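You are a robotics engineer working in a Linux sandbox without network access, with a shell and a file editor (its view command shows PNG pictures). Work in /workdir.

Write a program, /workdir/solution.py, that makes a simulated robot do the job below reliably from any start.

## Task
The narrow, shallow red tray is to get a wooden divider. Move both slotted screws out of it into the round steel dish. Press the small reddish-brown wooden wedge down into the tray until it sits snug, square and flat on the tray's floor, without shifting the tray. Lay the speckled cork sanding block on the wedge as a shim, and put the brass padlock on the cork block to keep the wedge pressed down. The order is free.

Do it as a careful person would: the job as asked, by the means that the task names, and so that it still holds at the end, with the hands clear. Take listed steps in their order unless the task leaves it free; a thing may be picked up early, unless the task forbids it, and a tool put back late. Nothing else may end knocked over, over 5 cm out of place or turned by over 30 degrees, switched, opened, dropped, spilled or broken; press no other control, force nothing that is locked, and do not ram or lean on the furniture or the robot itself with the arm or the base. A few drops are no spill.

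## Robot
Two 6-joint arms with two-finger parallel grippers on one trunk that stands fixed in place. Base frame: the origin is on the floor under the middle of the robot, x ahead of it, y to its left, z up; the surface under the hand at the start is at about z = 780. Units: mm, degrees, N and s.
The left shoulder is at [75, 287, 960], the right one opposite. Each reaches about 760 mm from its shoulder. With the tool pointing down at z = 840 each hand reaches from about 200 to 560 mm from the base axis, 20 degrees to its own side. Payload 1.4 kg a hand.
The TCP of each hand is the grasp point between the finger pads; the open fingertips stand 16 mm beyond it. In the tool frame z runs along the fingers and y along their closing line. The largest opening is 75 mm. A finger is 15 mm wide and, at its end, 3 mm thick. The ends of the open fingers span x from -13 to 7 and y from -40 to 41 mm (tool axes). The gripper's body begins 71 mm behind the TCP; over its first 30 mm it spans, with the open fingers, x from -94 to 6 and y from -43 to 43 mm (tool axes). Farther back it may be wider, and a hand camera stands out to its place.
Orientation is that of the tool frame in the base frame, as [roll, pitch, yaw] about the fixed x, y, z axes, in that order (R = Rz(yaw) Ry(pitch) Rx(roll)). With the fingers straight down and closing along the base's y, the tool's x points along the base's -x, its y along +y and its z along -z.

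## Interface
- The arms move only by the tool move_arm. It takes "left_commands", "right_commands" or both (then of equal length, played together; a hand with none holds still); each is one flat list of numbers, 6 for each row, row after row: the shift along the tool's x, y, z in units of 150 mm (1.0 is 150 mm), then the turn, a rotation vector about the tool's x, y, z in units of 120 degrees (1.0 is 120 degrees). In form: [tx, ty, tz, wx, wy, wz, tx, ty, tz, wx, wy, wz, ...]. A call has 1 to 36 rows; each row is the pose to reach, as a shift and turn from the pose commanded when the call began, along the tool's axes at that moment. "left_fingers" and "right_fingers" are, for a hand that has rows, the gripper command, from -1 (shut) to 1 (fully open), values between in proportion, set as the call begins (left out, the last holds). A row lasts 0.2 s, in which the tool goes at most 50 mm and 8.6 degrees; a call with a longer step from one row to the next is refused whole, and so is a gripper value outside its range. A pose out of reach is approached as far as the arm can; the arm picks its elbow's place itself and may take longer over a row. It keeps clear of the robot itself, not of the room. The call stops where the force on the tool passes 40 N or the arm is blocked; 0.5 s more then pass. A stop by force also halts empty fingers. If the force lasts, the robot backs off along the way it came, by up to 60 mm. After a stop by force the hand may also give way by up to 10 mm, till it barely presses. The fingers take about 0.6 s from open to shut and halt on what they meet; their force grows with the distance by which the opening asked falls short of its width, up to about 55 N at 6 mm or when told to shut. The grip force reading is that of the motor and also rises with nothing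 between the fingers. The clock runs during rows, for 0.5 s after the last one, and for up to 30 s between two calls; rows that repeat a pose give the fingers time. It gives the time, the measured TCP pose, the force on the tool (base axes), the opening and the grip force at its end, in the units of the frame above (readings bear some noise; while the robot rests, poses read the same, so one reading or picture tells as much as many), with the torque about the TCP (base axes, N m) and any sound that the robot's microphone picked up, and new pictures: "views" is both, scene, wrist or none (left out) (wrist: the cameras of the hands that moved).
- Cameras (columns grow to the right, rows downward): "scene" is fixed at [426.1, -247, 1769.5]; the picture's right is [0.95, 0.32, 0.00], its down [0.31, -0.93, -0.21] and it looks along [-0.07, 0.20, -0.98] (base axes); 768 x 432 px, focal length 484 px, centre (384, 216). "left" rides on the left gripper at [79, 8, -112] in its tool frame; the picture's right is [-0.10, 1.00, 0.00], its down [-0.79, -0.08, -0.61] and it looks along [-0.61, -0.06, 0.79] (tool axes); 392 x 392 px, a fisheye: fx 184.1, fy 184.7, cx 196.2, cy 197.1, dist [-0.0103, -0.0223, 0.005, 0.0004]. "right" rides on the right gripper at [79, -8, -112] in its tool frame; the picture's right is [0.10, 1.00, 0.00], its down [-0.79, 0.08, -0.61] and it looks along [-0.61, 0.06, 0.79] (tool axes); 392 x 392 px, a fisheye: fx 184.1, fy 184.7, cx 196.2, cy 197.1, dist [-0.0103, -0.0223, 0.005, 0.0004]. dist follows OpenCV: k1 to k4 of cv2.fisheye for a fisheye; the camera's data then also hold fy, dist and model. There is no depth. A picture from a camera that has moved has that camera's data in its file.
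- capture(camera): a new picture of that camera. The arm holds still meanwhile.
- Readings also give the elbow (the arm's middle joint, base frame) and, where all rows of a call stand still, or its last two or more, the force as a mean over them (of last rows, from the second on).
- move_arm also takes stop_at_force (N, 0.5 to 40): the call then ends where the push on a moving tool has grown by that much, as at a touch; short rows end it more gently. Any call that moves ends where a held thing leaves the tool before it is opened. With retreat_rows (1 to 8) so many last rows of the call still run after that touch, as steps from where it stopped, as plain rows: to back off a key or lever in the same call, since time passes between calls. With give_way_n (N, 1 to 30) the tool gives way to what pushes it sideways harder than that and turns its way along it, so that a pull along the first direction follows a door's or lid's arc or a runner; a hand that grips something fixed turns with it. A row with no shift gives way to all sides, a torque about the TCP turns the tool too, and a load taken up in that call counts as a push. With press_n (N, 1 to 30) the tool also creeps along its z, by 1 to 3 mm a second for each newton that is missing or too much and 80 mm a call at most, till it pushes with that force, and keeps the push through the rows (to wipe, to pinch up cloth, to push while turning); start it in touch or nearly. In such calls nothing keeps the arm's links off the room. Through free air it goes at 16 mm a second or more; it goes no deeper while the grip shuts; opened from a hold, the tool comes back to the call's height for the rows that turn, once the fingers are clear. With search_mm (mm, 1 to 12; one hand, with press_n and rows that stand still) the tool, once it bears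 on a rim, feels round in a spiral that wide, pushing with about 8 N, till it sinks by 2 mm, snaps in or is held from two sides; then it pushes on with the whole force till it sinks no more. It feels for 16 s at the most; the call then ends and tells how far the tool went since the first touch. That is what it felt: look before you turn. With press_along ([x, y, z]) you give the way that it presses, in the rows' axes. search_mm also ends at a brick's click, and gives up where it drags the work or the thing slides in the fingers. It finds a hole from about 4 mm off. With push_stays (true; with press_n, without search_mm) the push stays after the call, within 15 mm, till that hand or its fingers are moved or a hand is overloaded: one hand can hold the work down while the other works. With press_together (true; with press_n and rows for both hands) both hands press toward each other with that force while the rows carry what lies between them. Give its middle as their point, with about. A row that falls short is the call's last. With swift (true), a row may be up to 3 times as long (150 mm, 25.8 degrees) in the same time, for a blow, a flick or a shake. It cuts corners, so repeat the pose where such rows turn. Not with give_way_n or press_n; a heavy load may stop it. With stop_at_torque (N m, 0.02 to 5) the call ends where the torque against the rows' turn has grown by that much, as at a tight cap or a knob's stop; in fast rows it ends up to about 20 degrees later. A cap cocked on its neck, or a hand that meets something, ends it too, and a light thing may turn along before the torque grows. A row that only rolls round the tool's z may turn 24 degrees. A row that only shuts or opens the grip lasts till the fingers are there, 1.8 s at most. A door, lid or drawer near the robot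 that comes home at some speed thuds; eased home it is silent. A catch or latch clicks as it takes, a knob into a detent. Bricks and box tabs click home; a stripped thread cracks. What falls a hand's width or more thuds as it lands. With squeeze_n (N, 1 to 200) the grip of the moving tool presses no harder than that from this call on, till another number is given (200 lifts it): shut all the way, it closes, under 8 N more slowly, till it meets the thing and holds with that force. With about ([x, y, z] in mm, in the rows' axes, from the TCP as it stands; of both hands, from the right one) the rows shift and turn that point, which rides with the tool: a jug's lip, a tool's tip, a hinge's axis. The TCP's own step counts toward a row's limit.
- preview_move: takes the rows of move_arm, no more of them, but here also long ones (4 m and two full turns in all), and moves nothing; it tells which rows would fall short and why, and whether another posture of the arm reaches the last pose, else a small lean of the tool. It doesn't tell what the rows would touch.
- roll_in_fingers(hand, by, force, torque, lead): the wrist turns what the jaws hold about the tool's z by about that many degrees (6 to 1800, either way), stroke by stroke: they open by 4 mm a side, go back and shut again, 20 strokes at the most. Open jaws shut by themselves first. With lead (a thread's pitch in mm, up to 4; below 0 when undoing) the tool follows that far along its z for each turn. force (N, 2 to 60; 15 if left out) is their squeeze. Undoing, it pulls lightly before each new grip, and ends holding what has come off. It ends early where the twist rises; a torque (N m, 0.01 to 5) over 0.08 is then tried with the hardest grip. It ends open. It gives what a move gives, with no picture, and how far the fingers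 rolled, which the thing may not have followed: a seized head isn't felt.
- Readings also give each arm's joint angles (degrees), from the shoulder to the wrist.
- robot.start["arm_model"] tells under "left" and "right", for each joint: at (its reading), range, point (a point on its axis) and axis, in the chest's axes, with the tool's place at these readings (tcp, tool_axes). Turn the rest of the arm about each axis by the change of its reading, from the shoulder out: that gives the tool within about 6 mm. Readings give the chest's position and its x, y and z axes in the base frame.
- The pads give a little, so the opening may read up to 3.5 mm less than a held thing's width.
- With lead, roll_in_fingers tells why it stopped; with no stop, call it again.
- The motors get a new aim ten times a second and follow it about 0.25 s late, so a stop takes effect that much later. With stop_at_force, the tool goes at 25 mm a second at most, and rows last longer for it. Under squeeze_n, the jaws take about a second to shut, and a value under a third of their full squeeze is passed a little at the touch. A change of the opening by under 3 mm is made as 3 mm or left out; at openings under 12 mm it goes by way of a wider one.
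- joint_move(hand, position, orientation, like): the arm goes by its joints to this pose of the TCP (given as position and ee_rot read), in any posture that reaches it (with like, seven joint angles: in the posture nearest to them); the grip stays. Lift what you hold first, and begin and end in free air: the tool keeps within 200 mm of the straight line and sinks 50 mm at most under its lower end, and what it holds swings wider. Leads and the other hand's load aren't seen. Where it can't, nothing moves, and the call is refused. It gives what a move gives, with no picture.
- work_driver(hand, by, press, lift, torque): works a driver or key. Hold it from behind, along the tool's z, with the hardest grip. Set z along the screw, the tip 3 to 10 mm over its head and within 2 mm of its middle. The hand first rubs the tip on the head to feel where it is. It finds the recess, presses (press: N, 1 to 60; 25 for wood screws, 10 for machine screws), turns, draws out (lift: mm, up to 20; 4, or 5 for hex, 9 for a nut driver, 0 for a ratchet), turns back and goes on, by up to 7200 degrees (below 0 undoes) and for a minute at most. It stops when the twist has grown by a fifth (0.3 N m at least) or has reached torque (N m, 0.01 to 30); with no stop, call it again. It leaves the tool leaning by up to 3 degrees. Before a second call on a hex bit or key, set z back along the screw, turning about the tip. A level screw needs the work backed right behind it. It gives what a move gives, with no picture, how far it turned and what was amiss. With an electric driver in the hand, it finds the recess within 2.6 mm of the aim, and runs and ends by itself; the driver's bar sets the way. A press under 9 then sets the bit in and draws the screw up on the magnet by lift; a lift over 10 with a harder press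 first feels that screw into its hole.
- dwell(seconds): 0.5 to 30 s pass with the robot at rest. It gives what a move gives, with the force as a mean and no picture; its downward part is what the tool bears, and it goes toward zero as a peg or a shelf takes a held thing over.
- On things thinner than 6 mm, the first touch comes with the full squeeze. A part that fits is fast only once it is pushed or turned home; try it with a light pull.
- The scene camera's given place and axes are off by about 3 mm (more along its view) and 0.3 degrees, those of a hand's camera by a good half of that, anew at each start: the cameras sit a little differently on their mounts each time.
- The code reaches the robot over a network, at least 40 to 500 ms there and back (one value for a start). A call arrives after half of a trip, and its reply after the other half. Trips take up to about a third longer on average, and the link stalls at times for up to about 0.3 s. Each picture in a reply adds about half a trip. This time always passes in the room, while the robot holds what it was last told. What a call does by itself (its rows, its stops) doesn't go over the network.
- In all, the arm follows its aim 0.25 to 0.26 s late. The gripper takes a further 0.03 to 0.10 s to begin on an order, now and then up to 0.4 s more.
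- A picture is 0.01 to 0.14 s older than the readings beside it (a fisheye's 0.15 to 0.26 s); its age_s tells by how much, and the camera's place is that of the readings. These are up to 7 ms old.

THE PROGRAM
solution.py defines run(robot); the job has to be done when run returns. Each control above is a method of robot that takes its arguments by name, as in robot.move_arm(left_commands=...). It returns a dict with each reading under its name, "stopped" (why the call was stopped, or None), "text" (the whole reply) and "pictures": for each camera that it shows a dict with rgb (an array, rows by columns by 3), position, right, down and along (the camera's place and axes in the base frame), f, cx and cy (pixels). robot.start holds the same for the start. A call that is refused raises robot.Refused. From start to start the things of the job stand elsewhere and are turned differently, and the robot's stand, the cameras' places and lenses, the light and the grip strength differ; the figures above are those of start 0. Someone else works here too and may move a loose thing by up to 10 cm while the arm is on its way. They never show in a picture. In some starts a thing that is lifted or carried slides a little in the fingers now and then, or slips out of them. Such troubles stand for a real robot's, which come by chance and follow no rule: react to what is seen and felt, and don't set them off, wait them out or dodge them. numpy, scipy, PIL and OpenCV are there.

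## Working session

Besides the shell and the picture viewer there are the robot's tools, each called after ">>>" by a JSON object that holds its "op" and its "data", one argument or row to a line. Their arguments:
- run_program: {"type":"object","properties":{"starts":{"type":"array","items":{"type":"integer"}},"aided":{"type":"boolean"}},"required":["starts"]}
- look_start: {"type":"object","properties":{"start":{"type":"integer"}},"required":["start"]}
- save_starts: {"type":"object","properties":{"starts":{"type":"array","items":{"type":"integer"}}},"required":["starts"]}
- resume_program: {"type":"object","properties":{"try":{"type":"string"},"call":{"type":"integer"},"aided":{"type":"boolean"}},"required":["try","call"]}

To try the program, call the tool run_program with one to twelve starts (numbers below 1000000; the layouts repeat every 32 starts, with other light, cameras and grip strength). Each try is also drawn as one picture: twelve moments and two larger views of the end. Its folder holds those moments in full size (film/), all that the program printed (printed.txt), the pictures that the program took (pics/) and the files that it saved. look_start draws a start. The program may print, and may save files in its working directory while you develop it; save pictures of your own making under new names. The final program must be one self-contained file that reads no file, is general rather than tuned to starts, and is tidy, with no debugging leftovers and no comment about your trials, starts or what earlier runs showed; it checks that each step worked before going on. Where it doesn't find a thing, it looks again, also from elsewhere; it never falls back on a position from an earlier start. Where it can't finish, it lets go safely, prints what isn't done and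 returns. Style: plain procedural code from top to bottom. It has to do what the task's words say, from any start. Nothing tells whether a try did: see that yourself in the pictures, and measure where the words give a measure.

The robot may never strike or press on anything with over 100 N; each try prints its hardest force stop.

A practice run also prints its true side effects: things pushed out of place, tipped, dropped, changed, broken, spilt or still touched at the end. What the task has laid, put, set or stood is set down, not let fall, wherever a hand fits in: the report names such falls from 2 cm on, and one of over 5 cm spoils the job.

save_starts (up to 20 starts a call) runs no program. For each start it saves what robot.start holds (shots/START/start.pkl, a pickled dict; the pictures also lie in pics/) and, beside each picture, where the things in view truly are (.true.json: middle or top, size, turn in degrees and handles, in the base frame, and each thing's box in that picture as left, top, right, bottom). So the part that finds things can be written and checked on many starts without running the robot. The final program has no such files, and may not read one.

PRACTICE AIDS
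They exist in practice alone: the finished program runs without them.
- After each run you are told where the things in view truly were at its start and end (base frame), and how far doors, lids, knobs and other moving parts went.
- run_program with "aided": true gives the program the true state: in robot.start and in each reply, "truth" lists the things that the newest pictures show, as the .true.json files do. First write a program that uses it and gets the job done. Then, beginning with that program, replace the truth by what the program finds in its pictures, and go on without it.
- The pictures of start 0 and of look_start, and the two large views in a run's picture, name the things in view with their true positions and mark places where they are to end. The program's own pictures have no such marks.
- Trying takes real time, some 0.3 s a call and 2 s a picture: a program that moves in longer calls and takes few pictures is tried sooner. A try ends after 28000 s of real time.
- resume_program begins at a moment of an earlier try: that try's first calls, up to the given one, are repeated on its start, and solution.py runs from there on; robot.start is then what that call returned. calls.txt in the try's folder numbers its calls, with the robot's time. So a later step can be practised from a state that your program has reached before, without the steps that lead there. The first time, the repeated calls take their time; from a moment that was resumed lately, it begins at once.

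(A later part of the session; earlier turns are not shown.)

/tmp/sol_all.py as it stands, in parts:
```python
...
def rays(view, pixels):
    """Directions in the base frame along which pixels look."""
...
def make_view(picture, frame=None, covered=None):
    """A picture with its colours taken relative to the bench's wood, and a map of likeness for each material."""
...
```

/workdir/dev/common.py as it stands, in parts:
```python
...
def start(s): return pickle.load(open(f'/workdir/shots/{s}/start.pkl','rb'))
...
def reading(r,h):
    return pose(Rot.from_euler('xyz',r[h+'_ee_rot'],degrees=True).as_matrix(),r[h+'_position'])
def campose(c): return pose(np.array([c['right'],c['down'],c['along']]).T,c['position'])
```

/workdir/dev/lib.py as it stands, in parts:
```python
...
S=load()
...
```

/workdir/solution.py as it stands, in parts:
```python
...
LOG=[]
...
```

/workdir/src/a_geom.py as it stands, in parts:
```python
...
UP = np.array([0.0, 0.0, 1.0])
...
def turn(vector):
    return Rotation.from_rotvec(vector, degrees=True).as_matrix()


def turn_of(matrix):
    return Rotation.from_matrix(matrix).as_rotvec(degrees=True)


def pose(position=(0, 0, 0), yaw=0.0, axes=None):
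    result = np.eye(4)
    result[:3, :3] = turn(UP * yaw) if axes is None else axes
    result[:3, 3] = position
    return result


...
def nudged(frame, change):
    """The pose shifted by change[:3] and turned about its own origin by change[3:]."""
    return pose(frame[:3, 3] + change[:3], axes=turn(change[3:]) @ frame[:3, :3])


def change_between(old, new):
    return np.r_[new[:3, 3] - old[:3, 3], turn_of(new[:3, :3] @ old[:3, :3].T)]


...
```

View /tmp/m.png

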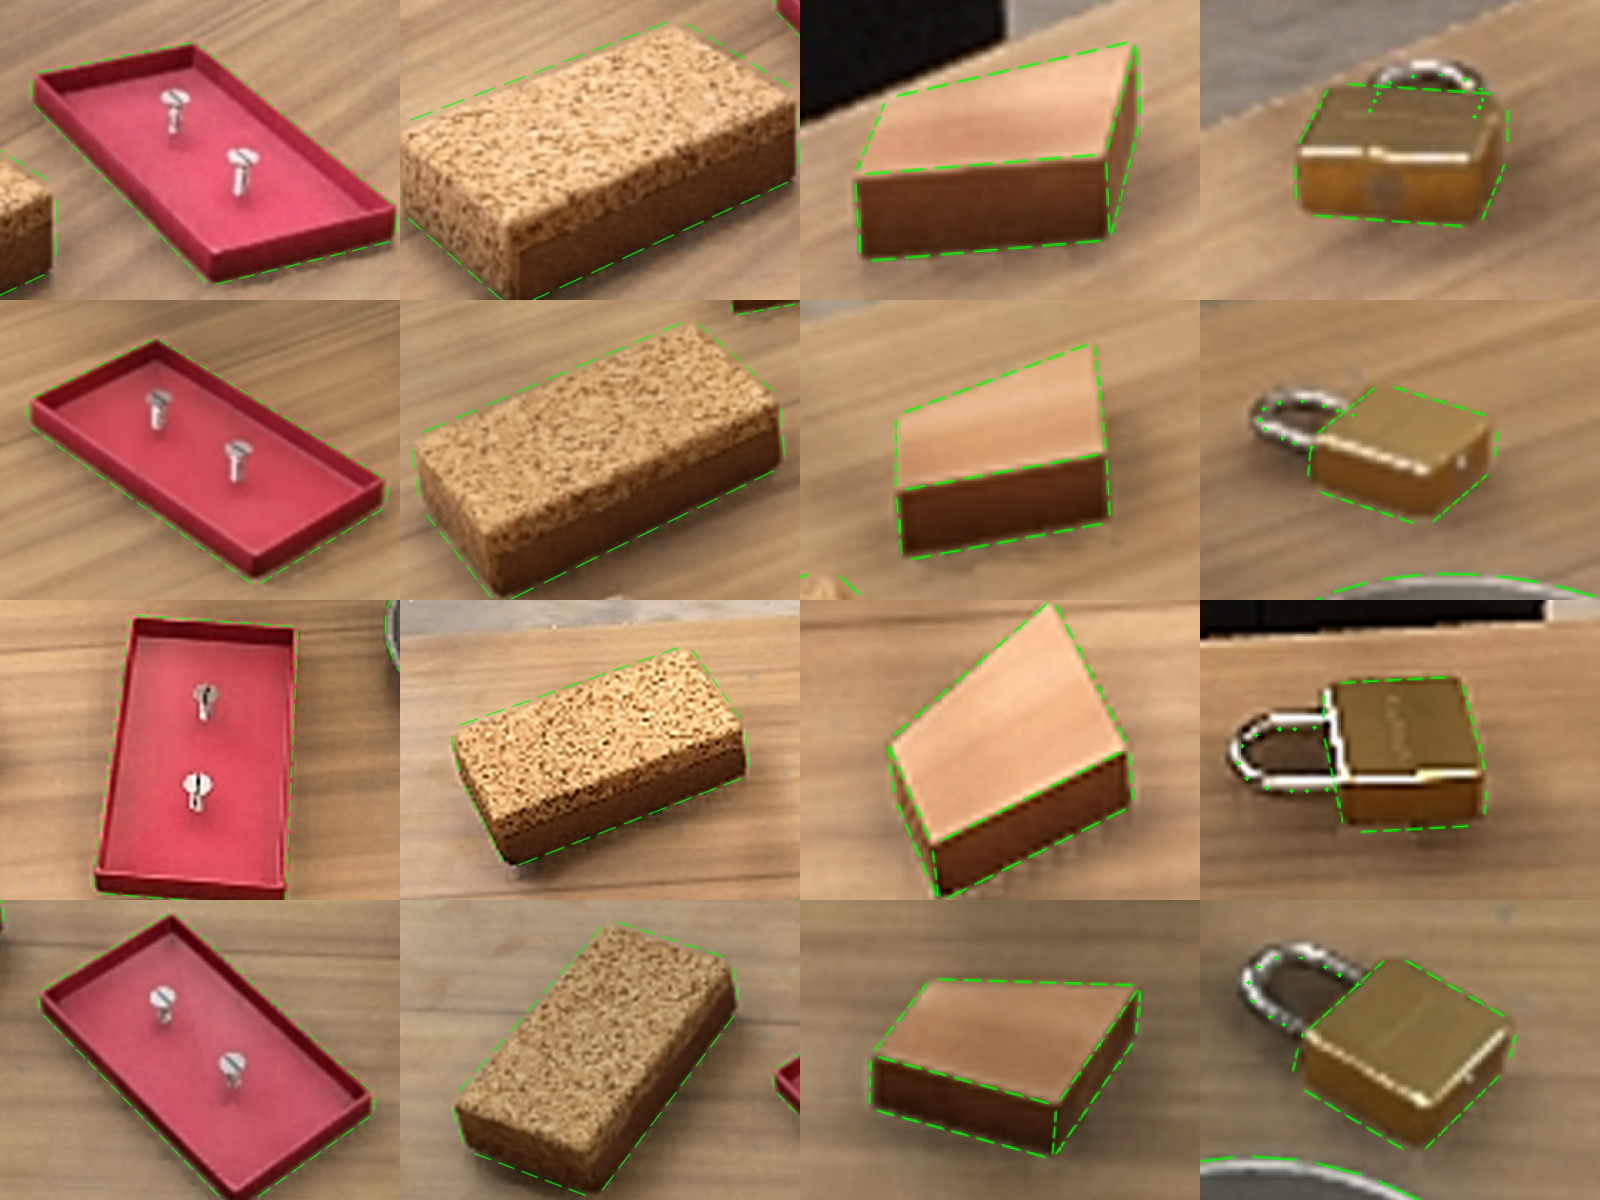

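```bash
cd /workdir/dev; cat > t_fing.py <<'EOF'
from lib import *
St=[start(s) for s in range(32)]
for h,sy in [('left',1),('right',-1)]:
    med=np.median(np.array([st['pictures'][h]['rgb'] for st in St]).astype(np.float32),0)
    Ms=np.array([np.linalg.inv(reading(st,h))@campose(st['pictures'][h]) for st in St]); M=Ms.mean(0); print(M)
    M[:3,3]=[79,8*sy,-112.2]
    v=S.make_view({**St[0]['pictures'][h],'rgb':med},M)
    R=med[...,0]
    for row in range(170,250,6):
        line=R[row,80:315]; d=np.diff(line); dark=line<115
        e=np.flatnonzero(np.diff(dark.astype(int)))
        out=[]
        for i in e:
            lo=max(i-3,0); w=abs(d[lo:i+4])**2; out.append(80.5+(np.arange(lo,lo+len(w))*w).sum()/w.sum())
        o=f'{h} {row} '
        for u in out:
            ray=S.rays(v,np.array([u,row])); c=M[:3,3]
            sg=1 if u>196 else -1
            inner=(d[int(u-80.5)]<0)==(sg>0)
            P=c+ray*((sg*37.5-c[1])/ray[1]) if inner else c+ray*((5-c[0])/ray[0])
            o+=f" | {'in ' if inner else 'out'} {u:5.1f} x{P[0]:6.1f} t{abs(P[1])-37.5:5.1f} z{P[2]:6.1f}"
        print(o)
EOF
python3 t_fing.py
```

```text
[[  -0.1    -0.79   -0.61   78.82]
 [   1.     -0.08   -0.06    7.63]
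 [   0.     -0.61    0.79 -112.06]
 [   0.      0.      0.      1.  ]]
left 170  | in  241.3 x   4.6 t  0.0 z  14.6 | out 246.6 x   5.0 t  4.2 z  13.4
left 176  | out 146.9 x   5.0 t  3.1 z  17.3 | in  148.5 x   7.3 t  0.0 z  12.8 | in  240.5 x  -2.4 t  0.0 z  16.6 | out 251.1 x   5.0 t  5.5 z   4.0
left 182  | out 142.5 x   5.0 t  4.8 z   8.4 | in  151.3 x  -0.3 t  0.0 z  15.6 | in  240.6 x  -7.3 t  0.0 z  15.1 | out 255.9 x   5.0 t  7.0 z  -4.4
left 188  | out 138.4 x   5.0 t  6.2 z   0.2 | in  152.4 x  -5.6 t  0.0 z  14.2 | in  241.4 x -10.5 t  0.0 z  10.8 | out 261.7 x   5.0 t  9.2 z -12.2
left 194  | out 134.1 x   5.0 t  7.7 z  -7.2 | in  152.7 x  -9.4 t  0.0 z  10.8 | in  241.8 x -14.7 t  0.0 z   8.1 | out 268.8 x   5.0 t 12.2 z -19.5
left 200  | out 129.1 x   5.0 t  9.8 z -14.1 | in  152.7 x -12.6 t  0.0 z   6.6 | in  242.7 x -17.5 t  0.0 z   3.5 | out 275.7 x   5.0 t 14.8 z -26.2
left 206  | out 123.2 x   5.0 t 12.5 z -20.4 | in  153.2 x -16.7 t  0.0 z   3.6 | in  243.5 x -20.4 t  0.0 z  -0.6 | out 282.9 x   5.0 t 17.7 z -32.5
left 212  | out 117.4 x   5.0 t 15.1 z -26.4 | in  153.2 x -19.6 t  0.0 z  -0.7 | in  243.9 x -24.2 t  0.0 z  -3.8 | out 289.6 x   5.0 t 20.1 z -38.4
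left 218  | out 111.8 x   5.0 t 17.5 z -32.2 | in  152.8 x -21.8 t  0.0 z  -5.7 | in  244.7 x -26.6 t  0.0 z  -8.4 | out 296.4 x   5.0 t 22.6 z -44.1
left 224  | out 106.0 x   5.0 t 20.1 z -37.6 | in  153.1 x -25.1 t  0.0 z  -9.3 | in  246.2 x -27.2 t  0.0 z -14.6 | out 302.4 x   5.0 t 24.4 z -49.3
left 230  | out 100.8 x   5.0 t 22.1 z -42.9 | in  152.9 x -27.5 t  0.0 z -13.8 | in  246.5 x -30.7 t  0.0 z -17.8
left 236  | out  95.9 x   5.0 t 23.8 z -48.0 | in  153.2 x -30.7 t -0.0 z -17.6 | in  247.0 x -33.8 t  0.0 z -21.4
left 242  | out  90.7 x   5.0 t 25.9 z -53.0 | in  153.0 x -32.8 t  0.0 z -22.1 | in  247.8 x -35.8 t  0.0 z -25.9
left 248  | out  87.8 x   5.0 t 26.1 z -57.7 | in  153.2 x -35.8 t -0.0 z -26.0 | in  248.2 x -38.9 t  0.0 z -29.5
[[   0.1    -0.79   -0.61   79.14]
 [   1.      0.08    0.06   -7.92]
 [   0.     -0.61    0.79 -112.41]
 [   0.      0.      0.      1.  ]]
right 170  | out 144.7 x   5.0 t  4.2 z  13.3 | in  150.2 x   4.5 t  0.0 z  14.7
right 176  | out 139.7 x   5.0 t  6.0 z   3.9 | in  150.3 x  -0.9 t  0.0 z  14.2
right 182  | out 135.2 x   5.0 t  7.3 z  -4.5 | in  150.2 x  -5.8 t  0.0 z  12.8 | in  240.2 x  -0.3 t  0.0 z  15.6 | out 249.0 x   5.0 t  4.8 z   8.4
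right 188  | out 129.5 x   5.0 t  9.4 z -12.3 | in  149.4 x  -8.8 t  0.0 z   8.4 | in  238.9 x  -5.9 t  0.0 z  14.7 | out 253.0 x   5.0 t  6.1 z   0.2
right 194  | out 122.3 x   5.0 t 12.4 z -19.5 | in  148.6 x -11.9 t  0.0 z   4.3 | in  239.0 x  -9.1 t -0.0 z  10.4 | out 256.7 x   5.0 t  7.1 z  -7.3
right 200  | out 115.1 x   5.0 t 15.4 z -26.3 | in  147.8 x -15.0 t  0.0 z   0.5 | in  238.8 x -12.7 t  0.0 z   6.7 | out 262.1 x   5.0 t  9.5 z -14.1
right 206  | out 108.3 x   5.0 t 17.9 z -32.6 | in  147.2 x -18.1 t  0.0 z  -3.4 | in  238.6 x -16.2 t  0.0 z   3.0 | out 267.9 x   5.0 t 12.2 z -20.5
right 212  | out 101.5 x   5.0 t 20.4 z -38.5 | in  146.2 x -20.2 t  0.0 z  -8.1 | in  238.4 x -19.6 t -0.0 z  -0.8 | out 273.7 x   5.0 t 14.8 z -26.5
right 218  | out  94.8 x   5.0 t 22.8 z -44.1 | in  145.5 x -23.1 t  0.0 z -12.0 | in  238.4 x -22.4 t -0.0 z  -5.0 | out 280.6 x   5.0 t 18.2 z -32.1
right 224  | in   89.3 x  38.4 t  0.0 z -77.7 | in  145.0 x -26.2 t  0.0 z -15.5 | in  238.3 x -25.4 t  0.0 z  -9.1 | out 285.2 x   5.0 t 19.8 z -37.7
right 230  | out  85.3 x   5.0 t 24.9 z -54.2 | in  143.9 x -27.7 t  0.0 z -20.5 | in  238.7 x -27.3 t  0.0 z -14.0 | out 290.6 x   5.0 t 22.0 z -42.9
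right 236  | out  83.0 x   5.0 t 24.5 z -58.6 | in  143.3 x -30.3 t  0.0 z -24.4 | in  238.4 x -30.6 t  0.0 z -17.7 | out 296.7 x   5.0 t 24.7 z -48.1 | out 310.0 x   5.0 t 36.1 z -48.4 | in  310.8 x  38.1 t  0.0 z -76.9
right 242  | in  142.6 x -32.6 t  0.0 z -28.5 | in  238.4 x -33.1 t  0.0 z -22.0
right 248  | in  142.1 x -35.3 t  0.0 z -32.2 | in  238.3 x -35.7 t  0.0 z -26.1
```

```bash
cd /workdir/src; cat > c_arm.py <<'EOF'


# ---------------------------------------------------------------- the arms

SHOULDER_OUT, UPPER_ARM, FOREARM, WRIST_LINK = 20.0, 264.0, 252.2, 73.7
WRIST_TO_TCP = np.array([44.0, 0.0, 166.5])
FRICTION_LAG = np.array([0.25, 0.9, 0.6, 0.35, 0.3, 0.3])


def joints_for(arm, frames):
    """Joint angles for tool poses (azimuth, shoulder, elbow, pitch, swing, roll) and the reach to spare."""
    frames = np.asarray(frames).reshape(-1, 4, 4)
    wrist = frames[:, :3, 3] - frames[:, :3, :3] @ WRIST_TO_TCP - arm["base"]
    azimuth = np.arctan2(wrist[:, 1], wrist[:, 0])
    local = Rotation.from_rotvec(-azimuth[:, None] * UP) * Rotation.from_matrix(frames[:, :3, :3])
    pitch, swing, roll = local.as_euler("YXZ").T
    pitch = pitch % (2 * np.pi)
    out = np.hypot(wrist[:, 0], wrist[:, 1]) - SHOULDER_OUT - WRIST_LINK * np.sin(pitch)
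    rise = wrist[:, 2] - WRIST_LINK * np.cos(pitch)
    span = np.hypot(out, rise)
    elbow = np.arccos(np.clip((span ** 2 - UPPER_ARM ** 2 - FOREARM ** 2) / (2 * UPPER_ARM * FOREARM), -1, 1))
    shoulder = np.arctan2(out, rise) - np.arctan2(FOREARM * np.sin(elbow), UPPER_ARM + FOREARM * np.cos(elbow))
    joints = np.degrees(np.c_[azimuth, shoulder, elbow, pitch - shoulder - elbow, swing, roll])
    spare = np.min([UPPER_ARM + FOREARM - span, 3 * (101 - joints[:, 3]), 3 * (joints[:, 3] + 74),
                    2 * (116 - abs(joints[:, 5])), 2 * (155 - joints[:, 2])], 0)
    return joints, spare


def tool_at(arm, joints):
    links = np.radians(np.cumsum(joints[1:4]))
    lengths = np.array([UPPER_ARM, FOREARM, WRIST_LINK])
    wrist = turn(UP * joints[0]) @ [SHOULDER_OUT + lengths @ np.sin(links), 0, lengths @ np.cos(links)]
    axes = turn(UP * joints[0]) @ Rotation.from_euler("YXZ", [sum(joints[1:4]), *joints[4:]], degrees=True).as_matrix()
    return pose(arm["base"] + wrist + axes @ WRIST_TO_TCP, axes=axes)


def tool_pose(position, heading, lean):
    """Fingers down, the camera behind them as seen along heading, and the tips leaning that way by lean."""
    return pose(position, axes=turn(UP * heading) @ turn([0, 180 - lean, 0]))


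def note_readings(arm, reply):
    hand = arm["hand"]
    axes = Rotation.from_euler("xyz", reply[hand + "_ee_rot"], degrees=True).as_matrix()
    arm.update(read=pose(reply[hand + "_position"], axes=axes), gap=reply[hand + "_finger_gap"],
               force=np.array(reply[hand + "_wrist_force"]))


def new_arm(start, hand):
    base = np.array(start["arm_model"][hand]["point"][0]) * [1, 1, 0] + start["chest position"]
    arm = {"hand": hand, "base": base, "lag": np.zeros(6), "play": FRICTION_LAG.copy(), "error": np.zeros(6)}
    note_readings(arm, start)
    return arm


def send(robot, arm, aims, hold=2, **options):
    """Plays joint aims as rows. Keeps track of how far each joint's aim is ahead of its reading."""
    hand = arm["hand"]
    before = joints_for(arm, arm["read"])[0][0]
    path = [before + arm["lag"]]
    for aim in aims:
        step = change_between(tool_at(arm, path[-1]), tool_at(arm, aim))
        parts = int(max(np.linalg.norm(step[:3]) / 40, np.linalg.norm(step[3:]) / 7)) + 1
        path += list(np.linspace(path[-1], aim, parts + 1)[1:])
    path += [path[-1]] * hold
    done, reply = 0, {"stopped": None}
    while done < len(path) - 1 and not reply["stopped"]:
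        origin, rows = np.linalg.inv(tool_at(arm, path[done])), []
        for aim in path[done + 1:done + 25]:
            local = origin @ tool_at(arm, aim)
            rows += [*(local[:3, 3] / 150), *(turn_of(local[:3, :3]) / 120)]
        done += len(rows) // 6
        reply = robot.move_arm(**{hand + "_commands": [float(value) for value in rows]}, **options)
    note_readings(arm, reply)
    arm["lag"] = np.zeros(6) if reply["stopped"] else path[-1] - joints_for(arm, arm["read"])[0][0]
    return reply


def follow(robot, arm, frames, **options):
    """Takes the tool's reading through these poses, aiming each joint ahead by what its friction holds back."""
    now = joints_for(arm, arm["read"])[0][0]
    first, lag, aims = now, arm["lag"].copy(), []
    for joints in joints_for(arm, frames)[0]:
        moving = abs(joints - now) > 0.04
        lag = np.where(moving, np.sign(joints - now) * arm["play"], lag)
        now = np.where(moving, joints, now)
        aims.append(now + lag)
    reply = send(robot, arm, aims, **options)
    return reply
EOF
cd ..; cat src/a_geom.py src/b_see.py src/c_arm.py > solution.py; cat >> solution.py <<'EOF'

import pickle
def run(robot):
    np.set_printoptions(precision=2,suppress=True,linewidth=200)
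    st=robot.start; LOG=[]
    rng=np.random.default_rng(1)
    tr={t['name']:t for t in st['truth']}
    arms={h:new_arm(st,h) for h in ('left','right')}
    def go(h,G,tag,look=False,**kw):
        a=arms[h]; q0=joints_for(a,a['read'])[0][0]; q1=joints_for(a,G)[0][0]
        n=max(2,int(np.linalg.norm(G[:3,3]-a['read'][:3,3])/25)+1)
        if np.linalg.norm(G[:3,3]-a['read'][:3,3])<90 and abs(q1-q0).max()<25:
            d=change_between(a['read'],G); fr=[nudged(a['read'],d*i/n) for i in range(1,n+1)]
        else: fr=[tool_at(a,q) for q in np.linspace(q0,q1,n+1)[1:]]
        r=follow(robot,a,fr,views='wrist' if look else 'none',hold=3 if look else 2,**kw)
        q=joints_for(a,a['read'])[0][0]
        print(tag,h,r['t'],'miss',change_between(G,a['read'])[:3],'dq',q-q0,'lag',a['lag'],r['stopped'])
        LOG.append(dict(tag=tag,hand=h,goal=G,lag=a['lag'].copy(),r=r))
    for h,sy in (('left',1),('right',-1)): go(h,tool_pose([260,440*sy,990],0,10),'park',True)
    LOG.append(dict(tag='scene',r=robot.capture(camera='scene')))
    for h,sy,names in (('right',-1,['wood offcut','sanding block','red screw tray']),('left',1,['padlock','steel dish','red screw tray'])):
        a=arms[h]
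        for name in names:
            c=np.array(tr[name]['centre']); az=np.degrees(np.arctan2(c[1]-a['base'][1],c[0]-a['base'][0]))
            for k in range(300):
                hd=az+rng.uniform(-90,90)*(0.98**k); lean=rng.uniform(-5,15)+k*0.15
                Gs=[tool_pose([c[0],c[1],c[2]+z],hd,lean) for z in (90,60,38)]
                if joints_for(a,Gs)[1].min()>10 and lean<46: break
            else: continue
            print(name,'heading',hd-az,'lean',lean)
            for i,G in enumerate(Gs): go(h,G,name,True)
            if name=='red screw tray':
                G=Gs[-1].copy()
                for k in range(6):
                    G=nudged(Gs[-1],np.r_[rng.uniform(-3,3,3),rng.uniform(-1,1,3)]); go(h,G,'fine',k%2==1)
            go(h,Gs[0],'up')
        go(h,tool_pose([260,440*sy,990],0,10),'park')
    pickle.dump((st,LOG),open('log.pkl','wb'))
EOF
```

```text
(no output)
```

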